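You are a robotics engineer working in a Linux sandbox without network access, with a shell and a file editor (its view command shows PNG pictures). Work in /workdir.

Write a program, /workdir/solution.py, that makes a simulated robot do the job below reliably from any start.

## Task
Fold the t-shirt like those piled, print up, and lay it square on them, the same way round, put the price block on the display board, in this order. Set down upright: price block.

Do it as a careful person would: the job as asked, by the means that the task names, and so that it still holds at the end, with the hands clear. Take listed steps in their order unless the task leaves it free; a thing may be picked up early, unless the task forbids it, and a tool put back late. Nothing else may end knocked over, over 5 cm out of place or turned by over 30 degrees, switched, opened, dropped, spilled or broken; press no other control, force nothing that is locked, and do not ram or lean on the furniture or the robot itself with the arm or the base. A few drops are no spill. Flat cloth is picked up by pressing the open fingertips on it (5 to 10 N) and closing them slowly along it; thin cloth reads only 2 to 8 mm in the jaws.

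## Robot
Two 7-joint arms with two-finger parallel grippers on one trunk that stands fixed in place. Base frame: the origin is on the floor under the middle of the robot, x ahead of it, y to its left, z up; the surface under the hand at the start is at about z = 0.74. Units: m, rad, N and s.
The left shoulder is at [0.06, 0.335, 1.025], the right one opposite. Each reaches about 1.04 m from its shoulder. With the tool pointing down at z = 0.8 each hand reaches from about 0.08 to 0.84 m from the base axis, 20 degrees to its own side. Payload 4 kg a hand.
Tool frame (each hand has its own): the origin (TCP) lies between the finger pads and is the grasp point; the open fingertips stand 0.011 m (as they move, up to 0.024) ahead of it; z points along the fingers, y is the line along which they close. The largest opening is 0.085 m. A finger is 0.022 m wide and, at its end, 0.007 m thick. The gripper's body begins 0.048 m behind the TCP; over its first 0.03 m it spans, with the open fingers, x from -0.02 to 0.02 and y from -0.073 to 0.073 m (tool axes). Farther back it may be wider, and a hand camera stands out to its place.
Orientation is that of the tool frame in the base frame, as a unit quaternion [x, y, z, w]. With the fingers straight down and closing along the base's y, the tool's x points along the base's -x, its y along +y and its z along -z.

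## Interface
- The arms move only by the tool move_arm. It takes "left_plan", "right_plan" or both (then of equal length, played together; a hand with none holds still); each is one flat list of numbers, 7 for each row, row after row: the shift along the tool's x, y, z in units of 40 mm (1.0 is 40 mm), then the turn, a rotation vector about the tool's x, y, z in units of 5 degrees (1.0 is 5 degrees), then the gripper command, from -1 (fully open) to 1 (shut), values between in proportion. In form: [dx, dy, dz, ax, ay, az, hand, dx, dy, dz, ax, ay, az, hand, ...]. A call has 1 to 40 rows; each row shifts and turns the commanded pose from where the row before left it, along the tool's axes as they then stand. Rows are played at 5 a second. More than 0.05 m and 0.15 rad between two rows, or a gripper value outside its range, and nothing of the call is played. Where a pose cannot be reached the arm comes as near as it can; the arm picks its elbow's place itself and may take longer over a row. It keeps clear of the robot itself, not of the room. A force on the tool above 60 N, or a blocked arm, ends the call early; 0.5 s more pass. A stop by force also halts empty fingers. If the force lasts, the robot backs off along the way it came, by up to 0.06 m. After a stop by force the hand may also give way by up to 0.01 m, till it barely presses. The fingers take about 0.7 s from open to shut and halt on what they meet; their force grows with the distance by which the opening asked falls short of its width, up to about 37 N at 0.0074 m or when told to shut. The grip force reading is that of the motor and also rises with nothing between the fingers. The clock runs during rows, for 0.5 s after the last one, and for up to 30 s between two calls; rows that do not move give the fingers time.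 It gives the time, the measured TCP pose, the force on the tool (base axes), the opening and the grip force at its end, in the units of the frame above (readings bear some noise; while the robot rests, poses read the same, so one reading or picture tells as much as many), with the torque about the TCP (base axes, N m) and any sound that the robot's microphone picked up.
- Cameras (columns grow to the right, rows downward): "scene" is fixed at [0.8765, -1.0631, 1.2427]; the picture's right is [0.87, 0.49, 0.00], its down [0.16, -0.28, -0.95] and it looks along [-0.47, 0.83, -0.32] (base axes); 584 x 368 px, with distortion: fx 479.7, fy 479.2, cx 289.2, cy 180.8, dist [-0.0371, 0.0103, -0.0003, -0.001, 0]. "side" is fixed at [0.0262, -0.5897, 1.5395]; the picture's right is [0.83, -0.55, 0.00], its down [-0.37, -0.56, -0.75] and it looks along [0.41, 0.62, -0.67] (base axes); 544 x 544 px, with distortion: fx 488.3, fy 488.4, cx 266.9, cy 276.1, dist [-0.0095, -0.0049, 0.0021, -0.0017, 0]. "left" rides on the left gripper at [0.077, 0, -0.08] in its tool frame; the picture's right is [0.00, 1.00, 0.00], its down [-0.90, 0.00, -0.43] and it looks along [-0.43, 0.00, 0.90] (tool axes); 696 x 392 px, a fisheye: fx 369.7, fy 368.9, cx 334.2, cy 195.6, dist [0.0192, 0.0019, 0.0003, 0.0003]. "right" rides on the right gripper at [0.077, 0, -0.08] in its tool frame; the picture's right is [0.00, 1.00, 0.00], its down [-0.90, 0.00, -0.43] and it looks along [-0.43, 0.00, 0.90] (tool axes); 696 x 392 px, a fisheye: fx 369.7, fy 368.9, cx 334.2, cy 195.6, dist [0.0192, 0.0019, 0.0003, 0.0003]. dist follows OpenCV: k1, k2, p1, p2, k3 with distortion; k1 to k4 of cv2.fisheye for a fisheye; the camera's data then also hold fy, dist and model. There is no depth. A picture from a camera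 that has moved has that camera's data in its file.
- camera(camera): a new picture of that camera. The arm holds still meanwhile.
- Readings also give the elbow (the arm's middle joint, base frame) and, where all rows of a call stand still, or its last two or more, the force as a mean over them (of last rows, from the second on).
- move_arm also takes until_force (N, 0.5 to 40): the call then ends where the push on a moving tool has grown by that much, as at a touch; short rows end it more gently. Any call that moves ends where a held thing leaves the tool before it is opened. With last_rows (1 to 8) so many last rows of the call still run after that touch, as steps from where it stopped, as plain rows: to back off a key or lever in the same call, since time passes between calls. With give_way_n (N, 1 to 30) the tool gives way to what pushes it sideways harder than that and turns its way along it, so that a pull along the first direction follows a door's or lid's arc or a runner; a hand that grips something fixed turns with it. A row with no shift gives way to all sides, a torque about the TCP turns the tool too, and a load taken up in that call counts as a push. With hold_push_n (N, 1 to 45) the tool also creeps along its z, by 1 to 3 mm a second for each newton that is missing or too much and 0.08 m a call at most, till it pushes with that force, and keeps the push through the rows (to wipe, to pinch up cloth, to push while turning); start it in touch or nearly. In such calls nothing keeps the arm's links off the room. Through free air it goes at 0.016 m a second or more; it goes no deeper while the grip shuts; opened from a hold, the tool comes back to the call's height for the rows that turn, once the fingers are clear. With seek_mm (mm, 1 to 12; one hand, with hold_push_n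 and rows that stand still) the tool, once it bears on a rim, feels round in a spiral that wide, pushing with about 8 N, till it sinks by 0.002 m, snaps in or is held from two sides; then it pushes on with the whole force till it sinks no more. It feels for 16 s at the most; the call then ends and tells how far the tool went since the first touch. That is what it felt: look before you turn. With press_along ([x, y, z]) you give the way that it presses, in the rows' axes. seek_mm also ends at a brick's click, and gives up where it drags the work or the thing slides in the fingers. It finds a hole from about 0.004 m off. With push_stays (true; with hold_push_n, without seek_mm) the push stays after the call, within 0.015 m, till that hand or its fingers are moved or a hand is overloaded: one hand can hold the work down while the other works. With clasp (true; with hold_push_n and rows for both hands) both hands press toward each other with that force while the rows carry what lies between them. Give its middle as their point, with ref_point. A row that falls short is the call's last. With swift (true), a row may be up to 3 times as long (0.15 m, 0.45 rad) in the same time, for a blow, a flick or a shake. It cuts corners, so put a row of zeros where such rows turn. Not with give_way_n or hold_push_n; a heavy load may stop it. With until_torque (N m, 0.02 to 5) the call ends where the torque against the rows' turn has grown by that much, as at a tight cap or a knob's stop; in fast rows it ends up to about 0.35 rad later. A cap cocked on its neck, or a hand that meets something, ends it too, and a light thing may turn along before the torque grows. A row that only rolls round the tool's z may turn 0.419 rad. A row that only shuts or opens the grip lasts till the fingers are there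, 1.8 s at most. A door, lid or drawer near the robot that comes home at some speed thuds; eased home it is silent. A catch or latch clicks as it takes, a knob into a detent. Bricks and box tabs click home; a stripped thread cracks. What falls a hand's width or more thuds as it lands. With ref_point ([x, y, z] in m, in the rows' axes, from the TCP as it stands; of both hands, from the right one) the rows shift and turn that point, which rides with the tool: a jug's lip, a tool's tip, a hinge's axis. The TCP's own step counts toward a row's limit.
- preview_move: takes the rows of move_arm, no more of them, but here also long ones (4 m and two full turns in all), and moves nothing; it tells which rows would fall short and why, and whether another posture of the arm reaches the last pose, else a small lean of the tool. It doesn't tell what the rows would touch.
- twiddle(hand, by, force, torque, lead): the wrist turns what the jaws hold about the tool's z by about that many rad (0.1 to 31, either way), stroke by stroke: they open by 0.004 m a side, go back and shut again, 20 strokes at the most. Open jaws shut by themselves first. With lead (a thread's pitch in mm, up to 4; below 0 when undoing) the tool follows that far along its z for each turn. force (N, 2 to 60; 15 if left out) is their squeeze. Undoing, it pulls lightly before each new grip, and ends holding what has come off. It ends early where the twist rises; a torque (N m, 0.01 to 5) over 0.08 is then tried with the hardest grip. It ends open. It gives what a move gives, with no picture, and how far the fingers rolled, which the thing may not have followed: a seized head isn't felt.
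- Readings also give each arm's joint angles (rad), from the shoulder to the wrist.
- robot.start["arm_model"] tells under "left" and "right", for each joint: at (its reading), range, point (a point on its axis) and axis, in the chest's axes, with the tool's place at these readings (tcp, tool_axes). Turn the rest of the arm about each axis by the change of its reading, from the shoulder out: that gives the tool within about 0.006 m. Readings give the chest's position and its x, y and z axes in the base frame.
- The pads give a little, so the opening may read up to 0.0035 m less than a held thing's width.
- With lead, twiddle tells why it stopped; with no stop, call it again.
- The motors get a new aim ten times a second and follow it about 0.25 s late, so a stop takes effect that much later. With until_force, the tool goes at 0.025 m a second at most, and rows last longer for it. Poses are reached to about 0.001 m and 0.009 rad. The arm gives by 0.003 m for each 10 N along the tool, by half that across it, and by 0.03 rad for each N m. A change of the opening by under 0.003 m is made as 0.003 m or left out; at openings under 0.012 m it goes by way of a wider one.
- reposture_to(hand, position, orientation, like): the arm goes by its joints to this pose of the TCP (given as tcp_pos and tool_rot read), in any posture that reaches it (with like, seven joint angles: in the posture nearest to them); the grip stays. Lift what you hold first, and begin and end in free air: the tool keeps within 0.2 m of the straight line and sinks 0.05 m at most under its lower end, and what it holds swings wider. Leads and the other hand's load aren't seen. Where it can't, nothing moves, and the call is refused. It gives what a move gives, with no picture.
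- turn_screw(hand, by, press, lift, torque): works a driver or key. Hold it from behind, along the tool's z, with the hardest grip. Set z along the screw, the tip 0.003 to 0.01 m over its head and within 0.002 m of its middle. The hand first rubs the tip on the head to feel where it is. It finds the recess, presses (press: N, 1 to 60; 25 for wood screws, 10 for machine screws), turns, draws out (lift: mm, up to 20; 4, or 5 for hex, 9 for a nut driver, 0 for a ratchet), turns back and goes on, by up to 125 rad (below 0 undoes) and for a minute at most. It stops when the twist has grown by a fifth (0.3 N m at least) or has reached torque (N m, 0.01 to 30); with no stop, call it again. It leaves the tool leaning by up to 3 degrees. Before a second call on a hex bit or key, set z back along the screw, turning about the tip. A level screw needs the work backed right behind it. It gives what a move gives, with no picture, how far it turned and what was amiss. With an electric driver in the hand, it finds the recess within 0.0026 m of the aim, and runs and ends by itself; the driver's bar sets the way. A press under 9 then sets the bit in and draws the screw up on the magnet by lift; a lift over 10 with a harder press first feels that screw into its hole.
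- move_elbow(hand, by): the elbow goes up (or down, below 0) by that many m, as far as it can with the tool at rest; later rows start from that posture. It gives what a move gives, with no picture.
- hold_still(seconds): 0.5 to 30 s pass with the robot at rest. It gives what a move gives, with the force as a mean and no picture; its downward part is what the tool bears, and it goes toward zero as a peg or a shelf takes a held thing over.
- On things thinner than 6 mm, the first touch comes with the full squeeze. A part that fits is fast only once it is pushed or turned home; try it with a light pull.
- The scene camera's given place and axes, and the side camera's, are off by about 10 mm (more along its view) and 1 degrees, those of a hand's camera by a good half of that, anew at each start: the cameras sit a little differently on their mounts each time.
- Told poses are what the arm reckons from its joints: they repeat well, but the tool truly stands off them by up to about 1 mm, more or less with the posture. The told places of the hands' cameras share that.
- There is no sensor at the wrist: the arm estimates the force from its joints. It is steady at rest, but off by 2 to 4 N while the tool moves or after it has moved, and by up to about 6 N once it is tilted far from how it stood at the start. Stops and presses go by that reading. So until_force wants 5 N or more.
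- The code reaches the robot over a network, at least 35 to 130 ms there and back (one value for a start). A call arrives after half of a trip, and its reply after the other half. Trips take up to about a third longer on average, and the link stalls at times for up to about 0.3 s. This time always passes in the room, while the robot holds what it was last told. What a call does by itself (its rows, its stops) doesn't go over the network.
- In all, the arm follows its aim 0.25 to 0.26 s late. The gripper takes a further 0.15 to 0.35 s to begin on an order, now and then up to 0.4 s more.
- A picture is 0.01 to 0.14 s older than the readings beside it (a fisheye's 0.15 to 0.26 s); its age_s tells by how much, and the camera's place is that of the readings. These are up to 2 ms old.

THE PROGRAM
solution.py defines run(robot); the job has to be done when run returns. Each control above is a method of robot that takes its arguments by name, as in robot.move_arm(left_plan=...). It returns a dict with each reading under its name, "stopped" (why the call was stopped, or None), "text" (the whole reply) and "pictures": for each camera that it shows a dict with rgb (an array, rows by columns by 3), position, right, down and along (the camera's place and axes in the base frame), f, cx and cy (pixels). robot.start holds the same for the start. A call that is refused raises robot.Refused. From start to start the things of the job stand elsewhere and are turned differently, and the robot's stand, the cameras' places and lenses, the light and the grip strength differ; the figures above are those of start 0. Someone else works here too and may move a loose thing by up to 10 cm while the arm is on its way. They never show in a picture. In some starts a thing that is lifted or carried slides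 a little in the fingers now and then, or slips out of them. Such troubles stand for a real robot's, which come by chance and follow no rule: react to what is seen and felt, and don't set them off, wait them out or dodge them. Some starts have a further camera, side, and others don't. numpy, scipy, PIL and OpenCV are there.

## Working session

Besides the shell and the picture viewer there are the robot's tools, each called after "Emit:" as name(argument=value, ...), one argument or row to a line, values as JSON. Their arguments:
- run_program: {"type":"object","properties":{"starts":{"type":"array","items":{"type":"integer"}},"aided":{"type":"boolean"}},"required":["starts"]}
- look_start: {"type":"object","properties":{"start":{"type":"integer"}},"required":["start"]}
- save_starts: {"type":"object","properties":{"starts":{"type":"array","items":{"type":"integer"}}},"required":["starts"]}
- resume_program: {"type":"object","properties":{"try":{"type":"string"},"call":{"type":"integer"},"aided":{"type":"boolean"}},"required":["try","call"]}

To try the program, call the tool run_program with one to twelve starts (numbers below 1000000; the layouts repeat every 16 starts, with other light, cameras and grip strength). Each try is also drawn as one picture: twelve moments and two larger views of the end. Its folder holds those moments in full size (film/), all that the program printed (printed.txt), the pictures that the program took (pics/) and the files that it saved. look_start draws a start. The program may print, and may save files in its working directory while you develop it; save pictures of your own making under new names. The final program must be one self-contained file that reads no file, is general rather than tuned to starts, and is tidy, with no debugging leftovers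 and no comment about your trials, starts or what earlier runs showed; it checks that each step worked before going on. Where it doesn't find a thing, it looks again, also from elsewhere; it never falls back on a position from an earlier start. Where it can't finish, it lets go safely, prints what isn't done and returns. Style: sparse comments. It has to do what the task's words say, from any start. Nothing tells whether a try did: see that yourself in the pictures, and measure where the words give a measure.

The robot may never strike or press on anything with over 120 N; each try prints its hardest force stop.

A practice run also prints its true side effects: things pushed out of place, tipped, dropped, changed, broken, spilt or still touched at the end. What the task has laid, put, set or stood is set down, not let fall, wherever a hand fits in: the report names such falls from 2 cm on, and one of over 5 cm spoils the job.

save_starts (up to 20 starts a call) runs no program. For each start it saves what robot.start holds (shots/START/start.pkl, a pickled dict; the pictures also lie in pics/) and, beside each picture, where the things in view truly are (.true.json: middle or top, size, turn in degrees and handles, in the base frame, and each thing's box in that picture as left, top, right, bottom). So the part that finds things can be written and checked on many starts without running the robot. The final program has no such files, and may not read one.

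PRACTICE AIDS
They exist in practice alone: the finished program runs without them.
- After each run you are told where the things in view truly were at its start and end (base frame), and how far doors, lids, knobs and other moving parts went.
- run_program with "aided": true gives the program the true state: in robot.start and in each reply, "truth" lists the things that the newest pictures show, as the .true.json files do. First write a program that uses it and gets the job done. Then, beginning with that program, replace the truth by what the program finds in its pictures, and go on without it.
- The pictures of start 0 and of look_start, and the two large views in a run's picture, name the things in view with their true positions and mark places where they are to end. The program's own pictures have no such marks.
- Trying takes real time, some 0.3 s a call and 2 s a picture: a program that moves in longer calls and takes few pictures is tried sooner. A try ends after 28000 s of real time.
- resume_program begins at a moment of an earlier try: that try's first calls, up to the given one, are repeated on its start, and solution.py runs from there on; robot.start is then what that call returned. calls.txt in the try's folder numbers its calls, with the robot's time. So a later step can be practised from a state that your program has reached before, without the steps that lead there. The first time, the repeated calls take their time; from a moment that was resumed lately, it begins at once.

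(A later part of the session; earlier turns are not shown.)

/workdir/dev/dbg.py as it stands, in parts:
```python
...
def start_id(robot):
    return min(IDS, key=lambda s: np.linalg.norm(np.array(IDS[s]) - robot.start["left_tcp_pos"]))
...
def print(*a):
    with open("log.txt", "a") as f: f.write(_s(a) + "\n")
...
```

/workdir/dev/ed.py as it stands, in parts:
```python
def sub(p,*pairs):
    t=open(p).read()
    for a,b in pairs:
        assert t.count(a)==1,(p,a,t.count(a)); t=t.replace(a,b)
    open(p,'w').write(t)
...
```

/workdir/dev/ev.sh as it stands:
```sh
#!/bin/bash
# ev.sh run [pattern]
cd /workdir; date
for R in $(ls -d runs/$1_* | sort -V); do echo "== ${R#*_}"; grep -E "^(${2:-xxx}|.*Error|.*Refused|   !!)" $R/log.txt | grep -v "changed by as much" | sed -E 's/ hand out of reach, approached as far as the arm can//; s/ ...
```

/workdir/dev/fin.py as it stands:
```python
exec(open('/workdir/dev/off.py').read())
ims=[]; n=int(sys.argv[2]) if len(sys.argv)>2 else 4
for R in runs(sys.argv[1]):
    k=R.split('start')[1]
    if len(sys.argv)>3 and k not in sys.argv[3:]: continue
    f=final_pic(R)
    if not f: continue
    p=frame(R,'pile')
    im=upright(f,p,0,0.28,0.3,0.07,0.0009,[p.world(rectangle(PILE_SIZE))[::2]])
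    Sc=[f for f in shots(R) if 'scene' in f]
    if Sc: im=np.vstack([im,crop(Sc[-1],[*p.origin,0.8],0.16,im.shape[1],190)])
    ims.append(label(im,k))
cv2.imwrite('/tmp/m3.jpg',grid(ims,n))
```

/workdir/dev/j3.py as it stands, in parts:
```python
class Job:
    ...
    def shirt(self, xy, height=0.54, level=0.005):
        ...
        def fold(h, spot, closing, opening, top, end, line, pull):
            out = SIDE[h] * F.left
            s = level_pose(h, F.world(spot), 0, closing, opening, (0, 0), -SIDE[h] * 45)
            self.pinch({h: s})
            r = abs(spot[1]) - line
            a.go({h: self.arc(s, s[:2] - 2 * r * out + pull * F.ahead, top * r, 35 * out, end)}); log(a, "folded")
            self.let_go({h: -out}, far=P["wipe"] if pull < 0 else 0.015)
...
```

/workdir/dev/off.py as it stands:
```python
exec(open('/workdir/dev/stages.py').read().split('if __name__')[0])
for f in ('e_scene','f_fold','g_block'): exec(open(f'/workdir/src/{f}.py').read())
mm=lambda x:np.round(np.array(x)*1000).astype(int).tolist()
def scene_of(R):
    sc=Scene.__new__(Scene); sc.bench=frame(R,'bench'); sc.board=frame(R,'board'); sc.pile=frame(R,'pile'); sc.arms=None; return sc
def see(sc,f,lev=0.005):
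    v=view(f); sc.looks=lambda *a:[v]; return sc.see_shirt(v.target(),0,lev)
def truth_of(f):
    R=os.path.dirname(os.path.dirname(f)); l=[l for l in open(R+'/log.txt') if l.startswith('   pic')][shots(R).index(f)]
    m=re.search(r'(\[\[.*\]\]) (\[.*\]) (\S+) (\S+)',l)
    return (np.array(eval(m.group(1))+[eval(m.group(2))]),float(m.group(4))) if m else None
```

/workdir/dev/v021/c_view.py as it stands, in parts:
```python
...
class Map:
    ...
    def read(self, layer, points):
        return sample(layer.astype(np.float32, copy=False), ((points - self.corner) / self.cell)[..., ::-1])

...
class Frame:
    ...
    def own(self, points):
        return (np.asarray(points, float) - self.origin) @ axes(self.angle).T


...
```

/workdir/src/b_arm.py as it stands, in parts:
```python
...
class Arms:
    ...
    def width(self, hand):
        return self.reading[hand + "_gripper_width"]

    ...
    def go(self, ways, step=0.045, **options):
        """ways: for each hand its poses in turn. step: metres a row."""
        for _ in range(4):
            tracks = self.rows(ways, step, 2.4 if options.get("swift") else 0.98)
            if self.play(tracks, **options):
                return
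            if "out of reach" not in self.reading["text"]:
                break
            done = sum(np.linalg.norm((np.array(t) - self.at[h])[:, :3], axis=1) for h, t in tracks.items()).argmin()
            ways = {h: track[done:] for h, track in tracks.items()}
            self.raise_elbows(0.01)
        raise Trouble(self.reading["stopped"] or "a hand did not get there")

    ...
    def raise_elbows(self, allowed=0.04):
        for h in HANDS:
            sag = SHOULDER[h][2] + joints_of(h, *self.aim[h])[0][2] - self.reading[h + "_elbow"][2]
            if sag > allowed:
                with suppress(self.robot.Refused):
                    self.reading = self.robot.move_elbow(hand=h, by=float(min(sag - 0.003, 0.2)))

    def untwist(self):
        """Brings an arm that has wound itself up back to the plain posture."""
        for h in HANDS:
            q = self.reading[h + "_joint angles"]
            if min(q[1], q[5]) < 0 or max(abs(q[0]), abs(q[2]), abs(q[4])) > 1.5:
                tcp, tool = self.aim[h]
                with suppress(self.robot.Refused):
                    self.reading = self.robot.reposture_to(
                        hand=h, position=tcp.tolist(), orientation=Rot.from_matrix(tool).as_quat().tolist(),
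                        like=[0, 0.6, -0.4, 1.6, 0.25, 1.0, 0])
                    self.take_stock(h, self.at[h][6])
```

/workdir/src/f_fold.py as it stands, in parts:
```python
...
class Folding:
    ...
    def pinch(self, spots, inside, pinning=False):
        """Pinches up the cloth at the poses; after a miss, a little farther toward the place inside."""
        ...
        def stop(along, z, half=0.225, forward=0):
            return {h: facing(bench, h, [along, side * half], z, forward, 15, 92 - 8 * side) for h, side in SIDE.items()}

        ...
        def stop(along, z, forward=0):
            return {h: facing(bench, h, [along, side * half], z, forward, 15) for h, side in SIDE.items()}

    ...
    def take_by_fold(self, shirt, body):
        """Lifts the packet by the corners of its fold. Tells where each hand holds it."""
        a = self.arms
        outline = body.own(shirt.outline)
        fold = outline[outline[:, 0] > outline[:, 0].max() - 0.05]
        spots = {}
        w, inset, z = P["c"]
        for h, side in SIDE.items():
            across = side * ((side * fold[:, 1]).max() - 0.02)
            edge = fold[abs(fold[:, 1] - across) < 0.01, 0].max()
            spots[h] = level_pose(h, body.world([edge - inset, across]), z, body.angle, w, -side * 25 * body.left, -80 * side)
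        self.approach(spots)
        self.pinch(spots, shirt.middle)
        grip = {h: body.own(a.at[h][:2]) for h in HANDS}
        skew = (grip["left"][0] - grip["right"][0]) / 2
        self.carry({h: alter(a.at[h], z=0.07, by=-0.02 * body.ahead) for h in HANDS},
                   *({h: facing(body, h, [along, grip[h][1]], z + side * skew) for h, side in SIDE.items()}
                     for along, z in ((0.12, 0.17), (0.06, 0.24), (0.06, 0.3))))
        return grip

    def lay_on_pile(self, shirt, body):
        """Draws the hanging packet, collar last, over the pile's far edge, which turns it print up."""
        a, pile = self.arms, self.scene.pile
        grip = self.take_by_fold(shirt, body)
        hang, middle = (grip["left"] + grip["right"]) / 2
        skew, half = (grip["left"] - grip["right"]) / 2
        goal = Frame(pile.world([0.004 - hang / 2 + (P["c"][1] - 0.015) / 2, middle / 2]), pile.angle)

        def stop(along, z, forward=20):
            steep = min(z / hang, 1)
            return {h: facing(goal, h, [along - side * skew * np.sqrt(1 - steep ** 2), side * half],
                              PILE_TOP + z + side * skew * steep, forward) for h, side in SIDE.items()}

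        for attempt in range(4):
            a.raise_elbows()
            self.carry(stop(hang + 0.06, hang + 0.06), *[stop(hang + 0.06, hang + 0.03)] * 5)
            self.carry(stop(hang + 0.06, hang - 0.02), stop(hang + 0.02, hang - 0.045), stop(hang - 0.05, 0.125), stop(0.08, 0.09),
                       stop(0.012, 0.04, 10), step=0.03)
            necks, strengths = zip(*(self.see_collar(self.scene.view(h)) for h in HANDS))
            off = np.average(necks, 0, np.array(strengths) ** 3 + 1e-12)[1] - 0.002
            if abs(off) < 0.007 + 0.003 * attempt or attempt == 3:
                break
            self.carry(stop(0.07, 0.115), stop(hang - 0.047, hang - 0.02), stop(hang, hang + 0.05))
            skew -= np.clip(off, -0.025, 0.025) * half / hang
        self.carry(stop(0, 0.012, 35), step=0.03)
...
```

View /tmp/m1.jpg

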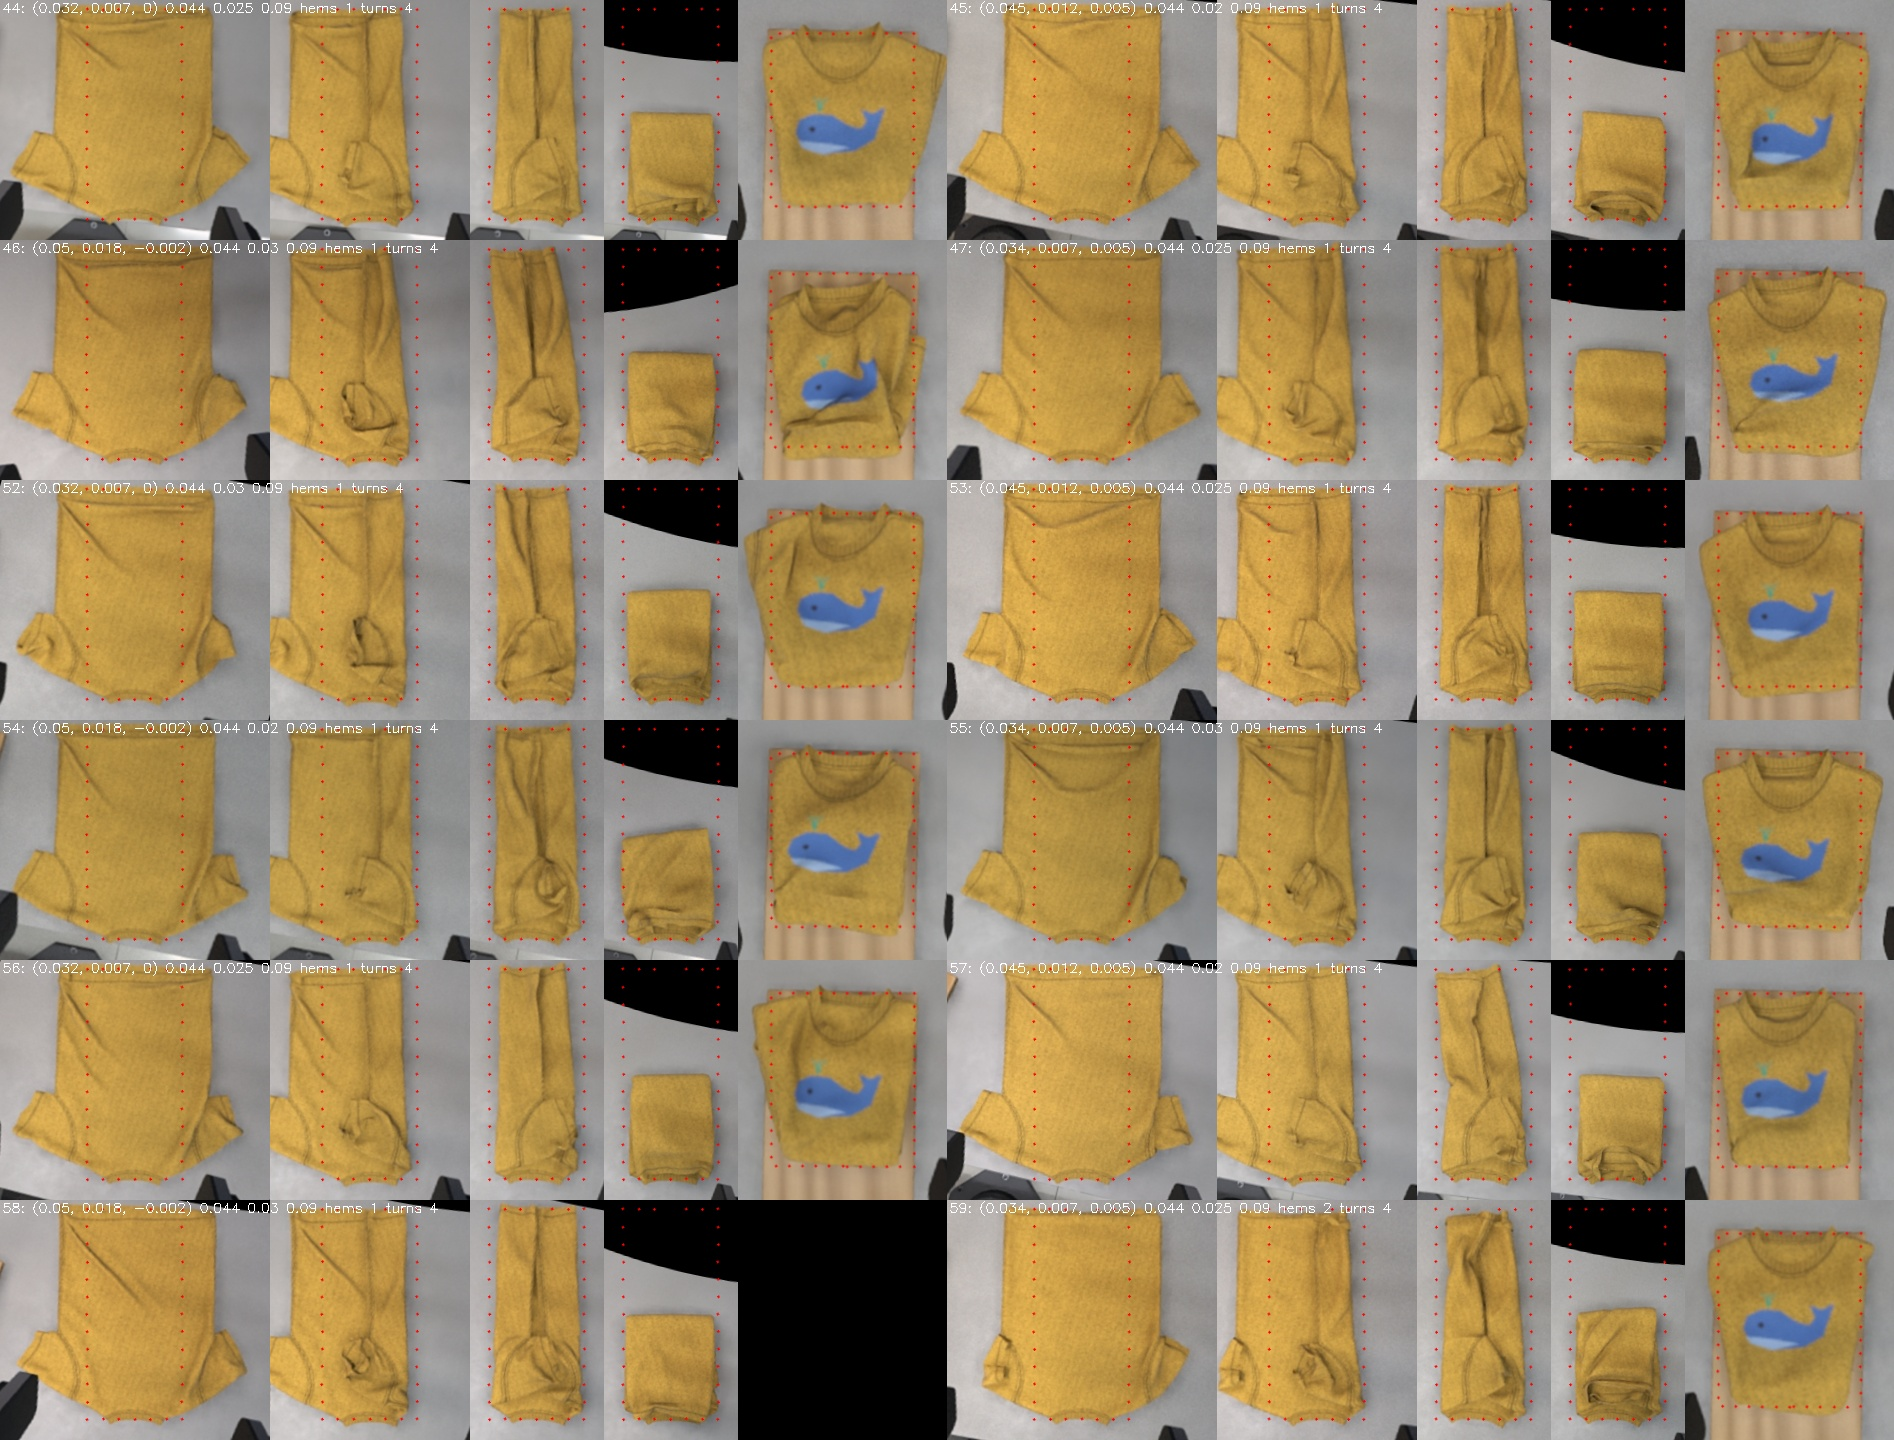

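```bash
cd /workdir; for s in 44 47 48 50 54; do head -1 runs/020_start$s/log.txt; done; python3 dev/tab.py 020 | grep -v Error
cat > /tmp/e.py <<'E'
exec(open('/workdir/dev/ed.py').read())
F='/workdir/src/f_fold.py'; A='/workdir/src/b_arm.py'
sub(A,('''            self.raise_elbows(0.01)
''','''            self.untwist()
            self.raise_elbows(0.01)
'''),('''"""Brings an arm that has wound itself up back to the plain posture."""''','''"""Brings an arm that has wound itself up back to the plain posture, if its hand is empty and in free air."""'''),
('''            if min(q[1], q[5]) < 0 or max(abs(q[0]), abs(q[2]), abs(q[4])) > 1.5:
''','''            free = self.at[h][2] > 0.13 and self.at[h][6] > 0 and self.width(h) < self.at[h][6] + 0.005
            if free and (min(q[1], q[5]) < 0 or max(abs(q[0]), abs(q[2]), abs(q[4])) > 1.5):
'''))
sub(F,('''        w, inset, z = P["c"]
''','''        w, inset, z, pin = P["c"]
'''),("(side * fold[:, 1]).max() - 0.02)",'(side * fold[:, 1]).max() - P["in"][0])'),
("body.angle, w, -side * 25 * body.left",'body.angle, w, -side * P["in"][1] * body.left'),
('''        self.pinch(spots, shirt.middle)
        grip =''','''        self.pinch(spots, body.origin, pin)
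        grip ='''),("z + side * skew) for",'z + side * skew, 0, P["in"][1]) for'),("side * skew * steep, forward)",'side * skew * steep, forward, P["in"][1])'),
('0.004 - hang / 2 + (P["c"][1] - 0.015) / 2','(length - hang) - length / 2 - 0.004'),
('''        skew, half =''','''        length = body.own(shirt.outline)[:, 0].max() - 0.003
        skew, half ='''),
("stop(hang + 0.06, hang - 0.02), stop(hang + 0.02, hang - 0.045), stop(hang - 0.05, 0.125), stop(0.08, 0.09)","stop(hang + 0.06, hang - 0.025), stop(hang + 0.025, hang - 0.05), stop(hang - 0.04, 0.11), stop(0.085, 0.08)"),
("*[stop(hang + 0.06, hang + 0.03)] * 5","*[stop(hang + 0.06, hang + 0.03)] * 3"))
E
python3 /tmp/e.py
```

```text
{'one': False, 'sm': 0, 'w': 0.038, 'rz': 0.034, 'cx': 0.08, 'to': 0.022, 'half': 0.091, 'sx': 0.38, 'hx': 0.05}
{'one': False, 'sm': 0.006, 'w': 0.046, 'rz': 0.044, 'cx': 0.08, 'to': 0.022, 'half': 0.091, 'sx': 0.38, 'hx': 0.05}
{'one': False, 'sm': 0, 'w': 0.038, 'rz': 0.034, 'cx': 0.088, 'to': 0.022, 'half': 0.091, 'sx': 0.38, 'hx': 0.05}
{'one': False, 'sm': 0, 'w': 0.038, 'rz': 0.044, 'cx': 0.088, 'to': 0.022, 'half': 0.091, 'sx': 0.38, 'hx': 0.05}
{'one': False, 'sm': 0, 'w': 0.038, 'rz': 0.044, 'cx': 0.08, 'to': 0.022, 'half': 0.091, 'sx': 0.38, 'hx': 0.05}
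44 hemW 150 L [209, 207] W [174, 169] hem [[-8, 22], [-4, -23]] -> [[116, 67], [103, -63]] [2, 7] neck [109, -32] top 35 [37] w ['4.3', '6.2'] held [110, -33]
/workdir/runs/020_start46 Trouble('the t-shirt is not to be seen')
47 hemW 149 L [207, 208] W [186, 179] hem [[16, -7], [18, -42]] -> [[106, 43], [97, -43]] [-2, 4] neck [117, -3] top 44 [35] w ['7.7', '7.1'] held [118, -2]
48 hemW 149 L [213, 212] W [169, 181] hem [[36, -7], [26, -22]] -> [[93, 32], [73, -68]] [8, 10] neck [119, -22] top 52 [34] w ['7.6', '6.9'] held [120, -25]
49 hemW 0 L [185, 189] W [195, 173] hem [[65, -2], [47, -32]] -> [[68, 18], [65, -62]] [2, 2] neck [153, 12] top 59 [54] w ['3.6'] held [155, 11]
50 hemW 149 L [203, 208] W [180, 173] hem [[18, 1], [3, -22]] -> [[103, 58], [96, -56]] [9, 4] neck [114, -28] top 41 [38] w ['5.9', '6.5'] held [115, -29]
54 hemW 144 L [192, 188] W [175, 170] hem [[4, 19], [-5, -11]] -> [[126, 55], [118, -55]] [8, 11] neck [113, -11] top 54 [38] w ['4.1', '6.7'] held [115, -10]
```

```bash
cd /workdir && sed -i 's|(length - hang) - length / 2 - 0.004|length / 2 - hang - 0.006|' src/f_fold.py && cat > dev/var.py <<'E'

_run0 = run
def run(robot):
    global P
    k = start_id(robot)
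    P = {"c": ((0.042, 0.012, 0, True), (0.045, 0.015, 0, False))[k % 2], "in": ((0.025, 25), (0.038, 28), (0.05, 34))[k % 3], "hx": 0.046, "to": 0.036, "half": 0.09}
    print(P)
    _run0(robot)
E
dev/build.sh; python3 dev/fake.py 33 | tail -1
```

```text
(no output)
```

Emit:
run_program(
  starts=[48,49,50,51,52,53,54,55,56,57,58,59],
  aided=true,
)

```text
start 48: the program ran to its end; ended at 204 s after 87 calls; force stops 0; side effects: none; picture: runs/023_start48/film.png
truly, at the start (base frame, m): yellow t-shirt middle [0.53, -0.367, 0.772], its own corners (two of the hem, then the upper outer ends) [[0.456, -0.396, 0.741], [0.523, -0.366, 0.741], [0.608, -0.445, 0.741], [0.454, -0.311, 0.741]], the middle of its top edge [0.617, -0.363, 0.745], 20% lying open; price block middle [0.403, 0.467, 0.758], turned -84.0 degrees; display board top [0.376, 0.209, 0.752], turned -74.0 degrees; folded yellow t-shirt middle [0.534, 0.253, 0.783], turned -73.0 degrees; folded yellow t-shirt middle [0.536, 0.256, 0.762], turned -74.0 degrees; display board middle [0.501, 0.245, 0.746], turned -74.0 degrees
truly, at the end (base frame, m): yellow t-shirt middle [0.537, 0.259, 0.805], its own corners (two of the hem, then the upper outer ends) [[0.598, 0.35, 0.799], [0.621, 0.251, 0.797], [0.575, 0.308, 0.804], [0.628, 0.243, 0.795]], the middle of its top edge [0.657, 0.277, 0.784], 30% lying open; price block middle [0.374, 0.207, 0.77], turned -74.0 degrees; display board top [0.376, 0.209, 0.752], turned -74.0 degrees; folded yellow t-shirt middle [0.534, 0.253, 0.783], turned -73.0 degrees; display board middle [0.501, 0.245, 0.746], turned -74.0 degrees; folded yellow t-shirt middle [0.535, 0.256, 0.762], turned -74.0 degrees

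start 49: the program ran to its end; ended at 196 s after 88 calls; force stops 0; side effects: none; picture: runs/023_start49/film.png
truly, at the start (base frame, m): yellow t-shirt middle [0.639, -0.446, 0.772], its own corners (two of the hem, then the upper outer ends) [[0.561, -0.434, 0.741], [0.633, -0.441, 0.741], [0.666, -0.553, 0.741], [0.602, -0.359, 0.741]], the middle of its top edge [0.716, -0.487, 0.745], 21% lying open; price block middle [0.585, 0.312, 0.758], turned -87.0 degrees; display board top [0.515, 0.114, 0.752], turned -88.0 degrees; folded yellow t-shirt middle [0.679, 0.118, 0.783], turned -87.0 degrees; display board middle [0.645, 0.119, 0.746], turned -88.0 degrees; folded yellow t-shirt middle [0.681, 0.121, 0.762], turned -89.0 degrees
truly, at the end (base frame, m): yellow t-shirt middle [0.668, 0.119, 0.807], its own corners (two of the hem, then the upper outer ends) [[0.757, 0.171, 0.795], [0.754, 0.072, 0.798], [0.711, 0.167, 0.812], [0.711, 0.058, 0.813]], the middle of its top edge [0.791, 0.123, 0.795], 28% lying open; price block middle [0.514, 0.114, 0.77], turned -88.0 degrees; display board top [0.515, 0.114, 0.752], turned -88.0 degrees; folded yellow t-shirt middle [0.678, 0.118, 0.783], turned -87.0 degrees; display board middle [0.645, 0.119, 0.746], turned -88.0 degrees; folded yellow t-shirt middle [0.681, 0.121, 0.762], turned -89.0 degrees

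start 50: the program ran to its end; ended at 200 s after 86 calls; force stops 0; side effects: none; picture: runs/023_start50/film.png
truly, at the start (base frame, m): yellow t-shirt middle [0.652, -0.438, 0.772], its own corners (two of the hem, then the upper outer ends) [[0.573, -0.447, 0.741], [0.645, -0.435, 0.741], [0.707, -0.534, 0.741], [0.592, -0.365, 0.741]], the middle of its top edge [0.737, -0.456, 0.745], 21% lying open; price block middle [0.511, 0.403, 0.758], turned -84.0 degrees; display board top [0.46, 0.152, 0.752], turned -87.0 degrees; folded yellow t-shirt middle [0.624, 0.158, 0.783], turned -86.0 degrees; folded yellow t-shirt middle [0.626, 0.161, 0.762], turned -88.0 degrees; display board middle [0.59, 0.158, 0.746], turned -87.0 degrees
truly, at the end (base frame, m): yellow t-shirt middle [0.631, 0.161, 0.806], its own corners (two of the hem, then the upper outer ends) [[0.716, 0.212, 0.795], [0.712, 0.102, 0.798], [0.68, 0.201, 0.811], [0.695, 0.11, 0.808]], the middle of its top edge [0.749, 0.171, 0.781], 28% lying open; price block middle [0.46, 0.151, 0.77], turned -87.0 degrees; display board top [0.46, 0.152, 0.752], turned -87.0 degrees; folded yellow t-shirt middle [0.624, 0.158, 0.783], turned -86.0 degrees; display board middle [0.59, 0.158, 0.746], turned -87.0 degrees; folded yellow t-shirt middle [0.626, 0.161, 0.762], turned -88.0 degrees

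start 51: the program ran to its end; ended at 201 s after 86 calls; force stops 0; side effects: none; picture: runs/023_start51/film.png
truly, at the start (base frame, m): yellow t-shirt middle [0.681, -0.469, 0.772], its own corners (two of the hem, then the upper outer ends) [[0.604, -0.449, 0.741], [0.676, -0.463, 0.741], [0.697, -0.578, 0.741], [0.652, -0.379, 0.741]], the middle of its top edge [0.754, -0.516, 0.745], 21% lying open; price block middle [0.519, 0.378, 0.758], turned -63.0 degrees; display board top [0.461, 0.207, 0.752], turned -97.0 degrees; folded yellow t-shirt middle [0.623, 0.185, 0.783], turned -96.0 degrees; folded yellow t-shirt middle [0.626, 0.188, 0.762], turned -98.0 degrees; display board middle [0.59, 0.191, 0.746], turned -97.0 degrees
truly, at the end (base frame, m): yellow t-shirt middle [0.608, 0.191, 0.807], its own corners (two of the hem, then the upper outer ends) [[0.7, 0.229, 0.801], [0.672, 0.14, 0.799], [0.656, 0.216, 0.807], [0.677, 0.141, 0.8]], the middle of its top edge [0.732, 0.176, 0.795], 28% lying open; price block middle [0.457, 0.207, 0.77], turned -98.0 degrees; display board top [0.461, 0.207, 0.752], turned -97.0 degrees; folded yellow t-shirt middle [0.622, 0.185, 0.783], turned -96.0 degrees; display board middle [0.59, 0.191, 0.746], turned -97.0 degrees; folded yellow t-shirt middle [0.626, 0.188, 0.762], turned -98.0 degrees

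start 52: the program ran to its end; ended at 232 s after 97 calls; force stops 0; side effects: none; picture: runs/023_start52/film.png
truly, at the start (base frame, m): yellow t-shirt middle [0.443, -0.579, 0.772], its own corners (two of the hem, then the upper outer ends) [[0.364, -0.569, 0.741], [0.437, -0.575, 0.741], [0.473, -0.685, 0.741], [0.403, -0.494, 0.741]], the middle of its top edge [0.521, -0.618, 0.745], 21% lying open; price block middle [0.411, 0.31, 0.758], turned -92.0 degrees; display board top [0.377, 0.084, 0.752], turned -88.0 degrees; folded yellow t-shirt middle [0.54, 0.087, 0.783], turned -88.0 degrees; display board middle [0.507, 0.088, 0.746], turned -88.0 degrees; folded yellow t-shirt middle [0.543, 0.09, 0.762], turned -89.0 degrees
truly, at the end (base frame, m): yellow t-shirt middle [0.545, 0.086, 0.807], its own corners (two of the hem, then the upper outer ends) [[0.608, 0.127, 0.798], [0.605, 0.063, 0.797], [0.595, 0.121, 0.806], [0.607, 0.04, 0.806]], the middle of its top edge [0.674, 0.081, 0.784], 28% lying open; price block middle [0.374, 0.088, 0.77], turned -88.0 degrees; display board top [0.377, 0.084, 0.752], turned -88.0 degrees; folded yellow t-shirt middle [0.54, 0.087, 0.783], turned -88.0 degrees; display board middle [0.507, 0.088, 0.746], turned -88.0 degrees; folded yellow t-shirt middle [0.543, 0.09, 0.762], turned -89.0 degrees

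start 53: the program ran to its end; ended at 196 s after 84 calls; force stops 0; side effects: none; picture: runs/023_start53/film.png
truly, at the start (base frame, m): yellow t-shirt middle [0.505, -0.268, 0.772], its own corners (two of the hem, then the upper outer ends) [[0.426, -0.275, 0.741], [0.498, -0.265, 0.741], [0.557, -0.365, 0.741], [0.448, -0.193, 0.741]], the middle of its top edge [0.589, -0.289, 0.745], 21% lying open; price block middle [0.472, 0.503, 0.758], turned -101.0 degrees; display board top [0.426, 0.291, 0.752], turned -88.0 degrees; folded yellow t-shirt middle [0.589, 0.295, 0.783], turned -87.0 degrees; folded yellow t-shirt middle [0.592, 0.299, 0.762], turned -88.0 degrees; display board middle [0.556, 0.296, 0.746], turned -88.0 degrees
truly, at the end (base frame, m): yellow t-shirt middle [0.571, 0.29, 0.807], its own corners (two of the hem, then the upper outer ends) [[0.64, 0.358, 0.796], [0.644, 0.248, 0.797], [0.629, 0.333, 0.806], [0.632, 0.241, 0.804]], the middle of its top edge [0.7, 0.291, 0.795], 30% lying open; price block middle [0.422, 0.291, 0.77], turned -88.0 degrees; display board top [0.426, 0.291, 0.752], turned -88.0 degrees; folded yellow t-shirt middle [0.589, 0.296, 0.783], turned -87.0 degrees; display board middle [0.556, 0.296, 0.746], turned -88.0 degrees; folded yellow t-shirt middle [0.592, 0.299, 0.762], turned -88.0 degrees

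start 54: the program ran to its end; ended at 200 s after 84 calls; force stops 0; side effects: none; picture: runs/023_start54/film.png
truly, at the start (base frame, m): yellow t-shirt middle [0.707, -0.388, 0.772], its own corners (two of the hem, then the upper outer ends) [[0.63, -0.367, 0.741], [0.702, -0.382, 0.741], [0.723, -0.497, 0.741], [0.679, -0.297, 0.741]], the middle of its top edge [0.779, -0.436, 0.745], 20% lying open; price block middle [0.599, 0.504, 0.758], turned -114.0 degrees; display board top [0.569, 0.258, 0.752], turned -95.0 degrees; folded yellow t-shirt middle [0.732, 0.241, 0.783], turned -95.0 degrees; display board middle [0.699, 0.246, 0.746], turned -95.0 degrees; folded yellow t-shirt middle [0.735, 0.244, 0.762], turned -96.0 degrees
truly, at the end (base frame, m): yellow t-shirt middle [0.746, 0.24, 0.806], its own corners (two of the hem, then the upper outer ends) [[0.851, 0.281, 0.803], [0.84, 0.188, 0.801], [0.792, 0.275, 0.808], [0.792, 0.189, 0.809]], the middle of its top edge [0.859, 0.234, 0.797], 27% lying open; price block middle [0.568, 0.258, 0.77], turned -95.0 degrees; display board top [0.569, 0.258, 0.752], turned -95.0 degrees; folded yellow t-shirt middle [0.731, 0.241, 0.783], turned -95.0 degrees; display board middle [0.699, 0.246, 0.746], turned -95.0 degrees; folded yellow t-shirt middle [0.735, 0.244, 0.762], turned -96.0 degrees

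start 55: the program ran to its end; ended at 236 s after 94 calls; force stops 0; side effects: none; picture: runs/023_start55/film.png
truly, at the start (base frame, m): yellow t-shirt middle [0.389, -0.446, 0.772], its own corners (two of the hem, then the upper outer ends) [[0.313, -0.467, 0.741], [0.382, -0.444, 0.741], [0.458, -0.532, 0.741], [0.32, -0.382, 0.741]], the middle of its top edge [0.476, -0.451, 0.745], 21% lying open; price block middle [0.358, 0.454, 0.758], turned -83.0 degrees; display board top [0.311, 0.197, 0.752], turned -93.0 degrees; folded yellow t-shirt middle [0.474, 0.187, 0.783], turned -92.0 degrees; folded yellow t-shirt middle [0.477, 0.19, 0.762], turned -94.0 degrees; display board middle [0.441, 0.191, 0.746], turned -93.0 degrees
truly, at the end (base frame, m): yellow t-shirt middle [0.454, 0.186, 0.807], its own corners (two of the hem, then the upper outer ends) [[0.548, 0.215, 0.803], [0.556, 0.14, 0.798], [0.486, 0.232, 0.81], [0.485, 0.137, 0.803]], the middle of its top edge [0.569, 0.194, 0.795], 27% lying open; price block middle [0.305, 0.201, 0.77], turned -93.0 degrees; display board top [0.311, 0.197, 0.752], turned -93.0 degrees; folded yellow t-shirt middle [0.474, 0.187, 0.783], turned -92.0 degrees; display board middle [0.441, 0.191, 0.746], turned -93.0 degrees; folded yellow t-shirt middle [0.477, 0.19, 0.762], turned -94.0 degrees

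start 56: the program ran to its end; ended at 216 s after 90 calls; force stops 0; side effects: none; picture: runs/023_start56/film.png
truly, at the start (base frame, m): yellow t-shirt middle [0.563, -0.428, 0.772], its own corners (two of the hem, then the upper outer ends) [[0.484, -0.43, 0.741], [0.557, -0.425, 0.741], [0.609, -0.529, 0.741], [0.511, -0.35, 0.741]], the middle of its top edge [0.647, -0.454, 0.745], 20% lying open; price block middle [0.456, 0.411, 0.758], turned -96.0 degrees; display board top [0.423, 0.177, 0.752], turned -83.0 degrees; folded yellow t-shirt middle [0.585, 0.196, 0.783], turned -82.0 degrees; folded yellow t-shirt middle [0.587, 0.2, 0.762], turned -83.0 degrees; display board middle [0.552, 0.194, 0.746], turned -83.0 degrees
truly, at the end (base frame, m): yellow t-shirt middle [0.588, 0.201, 0.808], its own corners (two of the hem, then the upper outer ends) [[0.664, 0.257, 0.797], [0.659, 0.203, 0.809], [0.63, 0.237, 0.809], [0.657, 0.168, 0.804]], the middle of its top edge [0.706, 0.228, 0.779], 27% lying open; price block middle [0.419, 0.176, 0.77], turned -83.0 degrees; display board top [0.423, 0.177, 0.752], turned -83.0 degrees; folded yellow t-shirt middle [0.585, 0.196, 0.783], turned -82.0 degrees; display board middle [0.552, 0.194, 0.746], turned -83.0 degrees; folded yellow t-shirt middle [0.587, 0.2, 0.762], turned -83.0 degrees

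start 57: the program ran to its end; ended at 187 s after 81 calls; force stops 0; side effects: none; picture: runs/023_start57/film.png
truly, at the start (base frame, m): yellow t-shirt middle [0.6, -0.462, 0.772], its own corners (two of the hem, then the upper outer ends) [[0.522, -0.471, 0.741], [0.593, -0.458, 0.741], [0.656, -0.557, 0.741], [0.54, -0.388, 0.741]], the middle of its top edge [0.686, -0.479, 0.745], 20% lying open; price block middle [0.585, 0.46, 0.758], turned -72.0 degrees; display board top [0.532, 0.228, 0.752], turned -103.0 degrees; folded yellow t-shirt middle [0.691, 0.19, 0.783], turned -102.0 degrees; display board middle [0.659, 0.2, 0.746], turned -103.0 degrees; folded yellow t-shirt middle [0.694, 0.193, 0.762], turned -103.0 degrees
truly, at the end (base frame, m): yellow t-shirt middle [0.67, 0.196, 0.807], its own corners (two of the hem, then the upper outer ends) [[0.772, 0.22, 0.796], [0.748, 0.122, 0.797], [0.722, 0.219, 0.804], [0.69, 0.14, 0.808]], the middle of its top edge [0.792, 0.172, 0.795], 27% lying open; price block middle [0.529, 0.232, 0.77], turned -103.0 degrees; display board top [0.532, 0.228, 0.752], turned -103.0 degrees; folded yellow t-shirt middle [0.691, 0.19, 0.783], turned -102.0 degrees; display board middle [0.659, 0.2, 0.746], turned -103.0 degrees; folded yellow t-shirt middle [0.694, 0.193, 0.762], turned -103.0 degrees

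start 58: the program ran to its end; ended at 213 s after 85 calls; force stops 0; side effects: none; picture: runs/023_start58/film.png
truly, at the start (base frame, m): yellow t-shirt middle [0.622, -0.396, 0.772], its own corners (two of the hem, then the upper outer ends) [[0.548, -0.37, 0.741], [0.618, -0.39, 0.741], [0.63, -0.506, 0.741], [0.601, -0.304, 0.741]], the middle of its top edge [0.691, -0.449, 0.745], 20% lying open; price block middle [0.481, 0.453, 0.758], turned -114.0 degrees; display board top [0.411, 0.251, 0.752], turned -99.0 degrees; folded yellow t-shirt middle [0.572, 0.224, 0.783], turned -98.0 degrees; folded yellow t-shirt middle [0.575, 0.226, 0.762], turned -100.0 degrees; display board middle [0.539, 0.231, 0.746], turned -99.0 degrees
truly, at the end (base frame, m): yellow t-shirt middle [0.578, 0.218, 0.806], its own corners (two of the hem, then the upper outer ends) [[0.673, 0.249, 0.805], [0.645, 0.148, 0.798], [0.641, 0.245, 0.816], [0.623, 0.168, 0.805]], the middle of its top edge [0.689, 0.208, 0.784], 28% lying open; price block middle [0.404, 0.256, 0.77], turned -99.0 degrees; display board top [0.411, 0.251, 0.752], turned -99.0 degrees; folded yellow t-shirt middle [0.572, 0.224, 0.783], turned -98.0 degrees; display board middle [0.539, 0.231, 0.746], turned -99.0 degrees; folded yellow t-shirt middle [0.575, 0.226, 0.762], turned -100.0 degrees

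start 59: the program ran to its end; ended at 214 s after 88 calls; force stops 0; side effects: none; picture: runs/023_start59/film.png
truly, at the start (base frame, m): yellow t-shirt middle [0.592, -0.377, 0.772], its own corners (two of the hem, then the upper outer ends) [[0.514, -0.393, 0.741], [0.584, -0.375, 0.741], [0.655, -0.467, 0.741], [0.526, -0.309, 0.741]], the middle of its top edge [0.678, -0.387, 0.745], 21% lying open; price block middle [0.478, 0.461, 0.758], turned -99.0 degrees; display board top [0.424, 0.271, 0.752], turned -99.0 degrees; folded yellow t-shirt middle [0.585, 0.242, 0.783], turned -99.0 degrees; folded yellow t-shirt middle [0.588, 0.245, 0.762], turned -100.0 degrees; display board middle [0.553, 0.25, 0.746], turned -99.0 degrees
truly, at the end (base frame, m): yellow t-shirt middle [0.569, 0.248, 0.804], its own corners (two of the hem, then the upper outer ends) [[0.658, 0.321, 0.795], [0.618, 0.148, 0.803], [0.613, 0.278, 0.813], [0.626, 0.193, 0.797]], the middle of its top edge [0.709, 0.225, 0.792], 33% lying open; price block middle [0.421, 0.275, 0.77], turned -100.0 degrees; display board top [0.424, 0.271, 0.752], turned -99.0 degrees; folded yellow t-shirt middle [0.585, 0.242, 0.783], turned -99.0 degrees; display board middle [0.553, 0.25, 0.746], turned -99.0 degrees; folded yellow t-shirt middle [0.588, 0.245, 0.762], turned -100.0 degrees
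```

```bash
cd /workdir && cat > dev/all.sh <<'E'
cd /workdir; dev/ev.sh $1 "Trouble in (go|pinch|carry|run|lay|fold|spr)" 70 | tr '\n' ' ' | sed 's/== /\n/g' | awk 'NF>1' | cut -c1-400; python3 dev/fin.py $1 4 & python3 dev/stages.py $1 0.002 & python3 dev/tab.py $1; wait
E
chmod +x dev/all.sh; dev/all.sh 023; for R in $(ls -d runs/023_*); do echo ${R#*start} $(grep see_collar $R/log.txt | cut -d' ' -f2-4); done
```

```text
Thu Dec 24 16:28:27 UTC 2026 
48 hemW 152 L [213, 217] W [177, 169] hem [[36, -5], [24, -15]] -> [[89, 73], [80, -28]] [6, 4] neck [123, -14] top 38 [35] w ['8.5', '7.1'] held [124, -13]
49 hemW 156 L [207, 207] W [179, 174] hem [[9, 18], [12, -31]] -> [[78, 49], [68, -50]] [2, 5] neck [109, -1] top 48 [39] w ['6.8', '7.2'] held [111, 12]
50 hemW 149 L [210, 220] W [179, 177] hem [[31, 5], [48, -50]] -> [[91, 49], [79, -60]] [2, 5] neck [121, 6] top 47 [41] w ['6.8', '7.1'] held [120, 11]
51 hemW 162 L [216, 219] W [174, 177] hem [[25, 23], [29, -30]] -> [[72, 51], [52, -40]] [8, 6] neck [108, 1] top 43 [37] w ['6.1', '6.3'] held [110, 0]
52 hemW 140 L [217, 221] W [171, 171] hem [[57, 10], [49, -28]] -> [[66, 31], [59, -32]] [5, 4] neck [129, -18] top 46 [38] w ['6.4', '7.1'] held [126, -34]
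53 hemW 152 L [214, 216] W [178, 180] hem [[38, 11], [29, -22]] -> [[53, 60], [50, -50]] [3, 4] neck [109, -11] top 42 [40] w ['6.7', '7.8'] held [112, -12]
54 hemW 151 L [197, 192] W [176, 170] hem [[-3, 9], [2, -24]] -> [[112, 49], [107, -45]] [10, 8] neck [123, 2] top 46 [38] w ['7.0', '7.0'] held [124, 2]
55 hemW 150 L [208, 199] W [181, 177] hem [[7, 5], [8, -37]] -> [[74, 27], [84, -48]] [10, 5] neck [96, 6] top 50 [37] w ['6.1', '6.3'] held [99, 15]
56 hemW 144 L [214, 210] W [189, 169] hem [[21, 27], [31, -21]] -> [[86, 48], [73, -4]] [4, 16] neck [123, 13] top 40 [39] w ['7.3', '6.7'] held [123, 19]
57 hemW 150 L [205, 205] W [180, 177] hem [[21, -6], [9, -33]] -> [[73, 43], [69, -58]] [3, 4] neck [102, 0] top 46 [38] w ['6.8', '6.8'] held [105, 3]
58 hemW 148 L [209, 206] W [177, 170] hem [[13, -2], [20, -41]] -> [[97, 35], [83, -69]] [12, 5] neck [118, -4] top 38 [37] w ['8.4', '7.9'] held [119, -3]
59 hemW 161 L [224, 224] W [185, 191] hem [[52, 1], [53, -70]] -> [[58, 86], [42, -91]] [2, 10] neck [121, -3] top 47 [41] w ['6.0', '6.5'] held [123, 3]
48 [0.132, -0.002] 0.016 [0.136, -0.005] 0.015 [0.127, -0.008] 0.028
49 [0.114, 0.016] 0.018 [0.116, 0.017] 0.02 [0.116, 0.006] 0.018 [0.117, 0.005] 0.021 [0.112, 0.006] 0.036
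50 [0.131, 0.017] 0.015 [0.134, 0.017] 0.013 [0.126, 0.011] 0.018 [0.13, 0.009] 0.017 [0.129, 0.012] 0.033
51 [0.111, 0.009] 0.024 [0.122, -0.006] 0.019 [0.109, 0.008] 0.037
52 [0.133, -0.019] 0.017 [0.131, -0.022] 0.018 [0.133, -0.006] 0.019 [0.132, -0.008] 0.019 [0.133, -0.0] 0.033
53 [0.105, -0.003] 0.025 [0.105, -0.008] 0.024 [0.108, -0.004] 0.038
54 [0.13, 0.007] 0.026 [0.117, 0.001] 0.026 [0.115, 0.001] 0.03
55 [0.1, 0.018] 0.033 [0.094, 0.019] 0.031 [0.103, 0.006] 0.028 [0.097, 0.006] 0.025 [0.094, 0.011] 0.045
56 [0.133, 0.041] 0.012 [0.046, -0.021] 0.011 [0.135, 0.032] 0.012 [0.047, -0.023] 0.013 [0.129, 0.022] 0.03
57 [0.103, 0.008] 0.029 [0.101, 0.007] 0.022 [0.098, 0.007] 0.039
58 [0.136, 0.005] 0.019 [0.133, 0.007] 0.018 [0.123, 0.008] 0.028
59 [0.108, 0.015] 0.025 [0.109, 0.012] 0.024 [0.107, 0.008] 0.027 [0.108, 0.007] 0.025 [0.113, 0.008] 0.031
```

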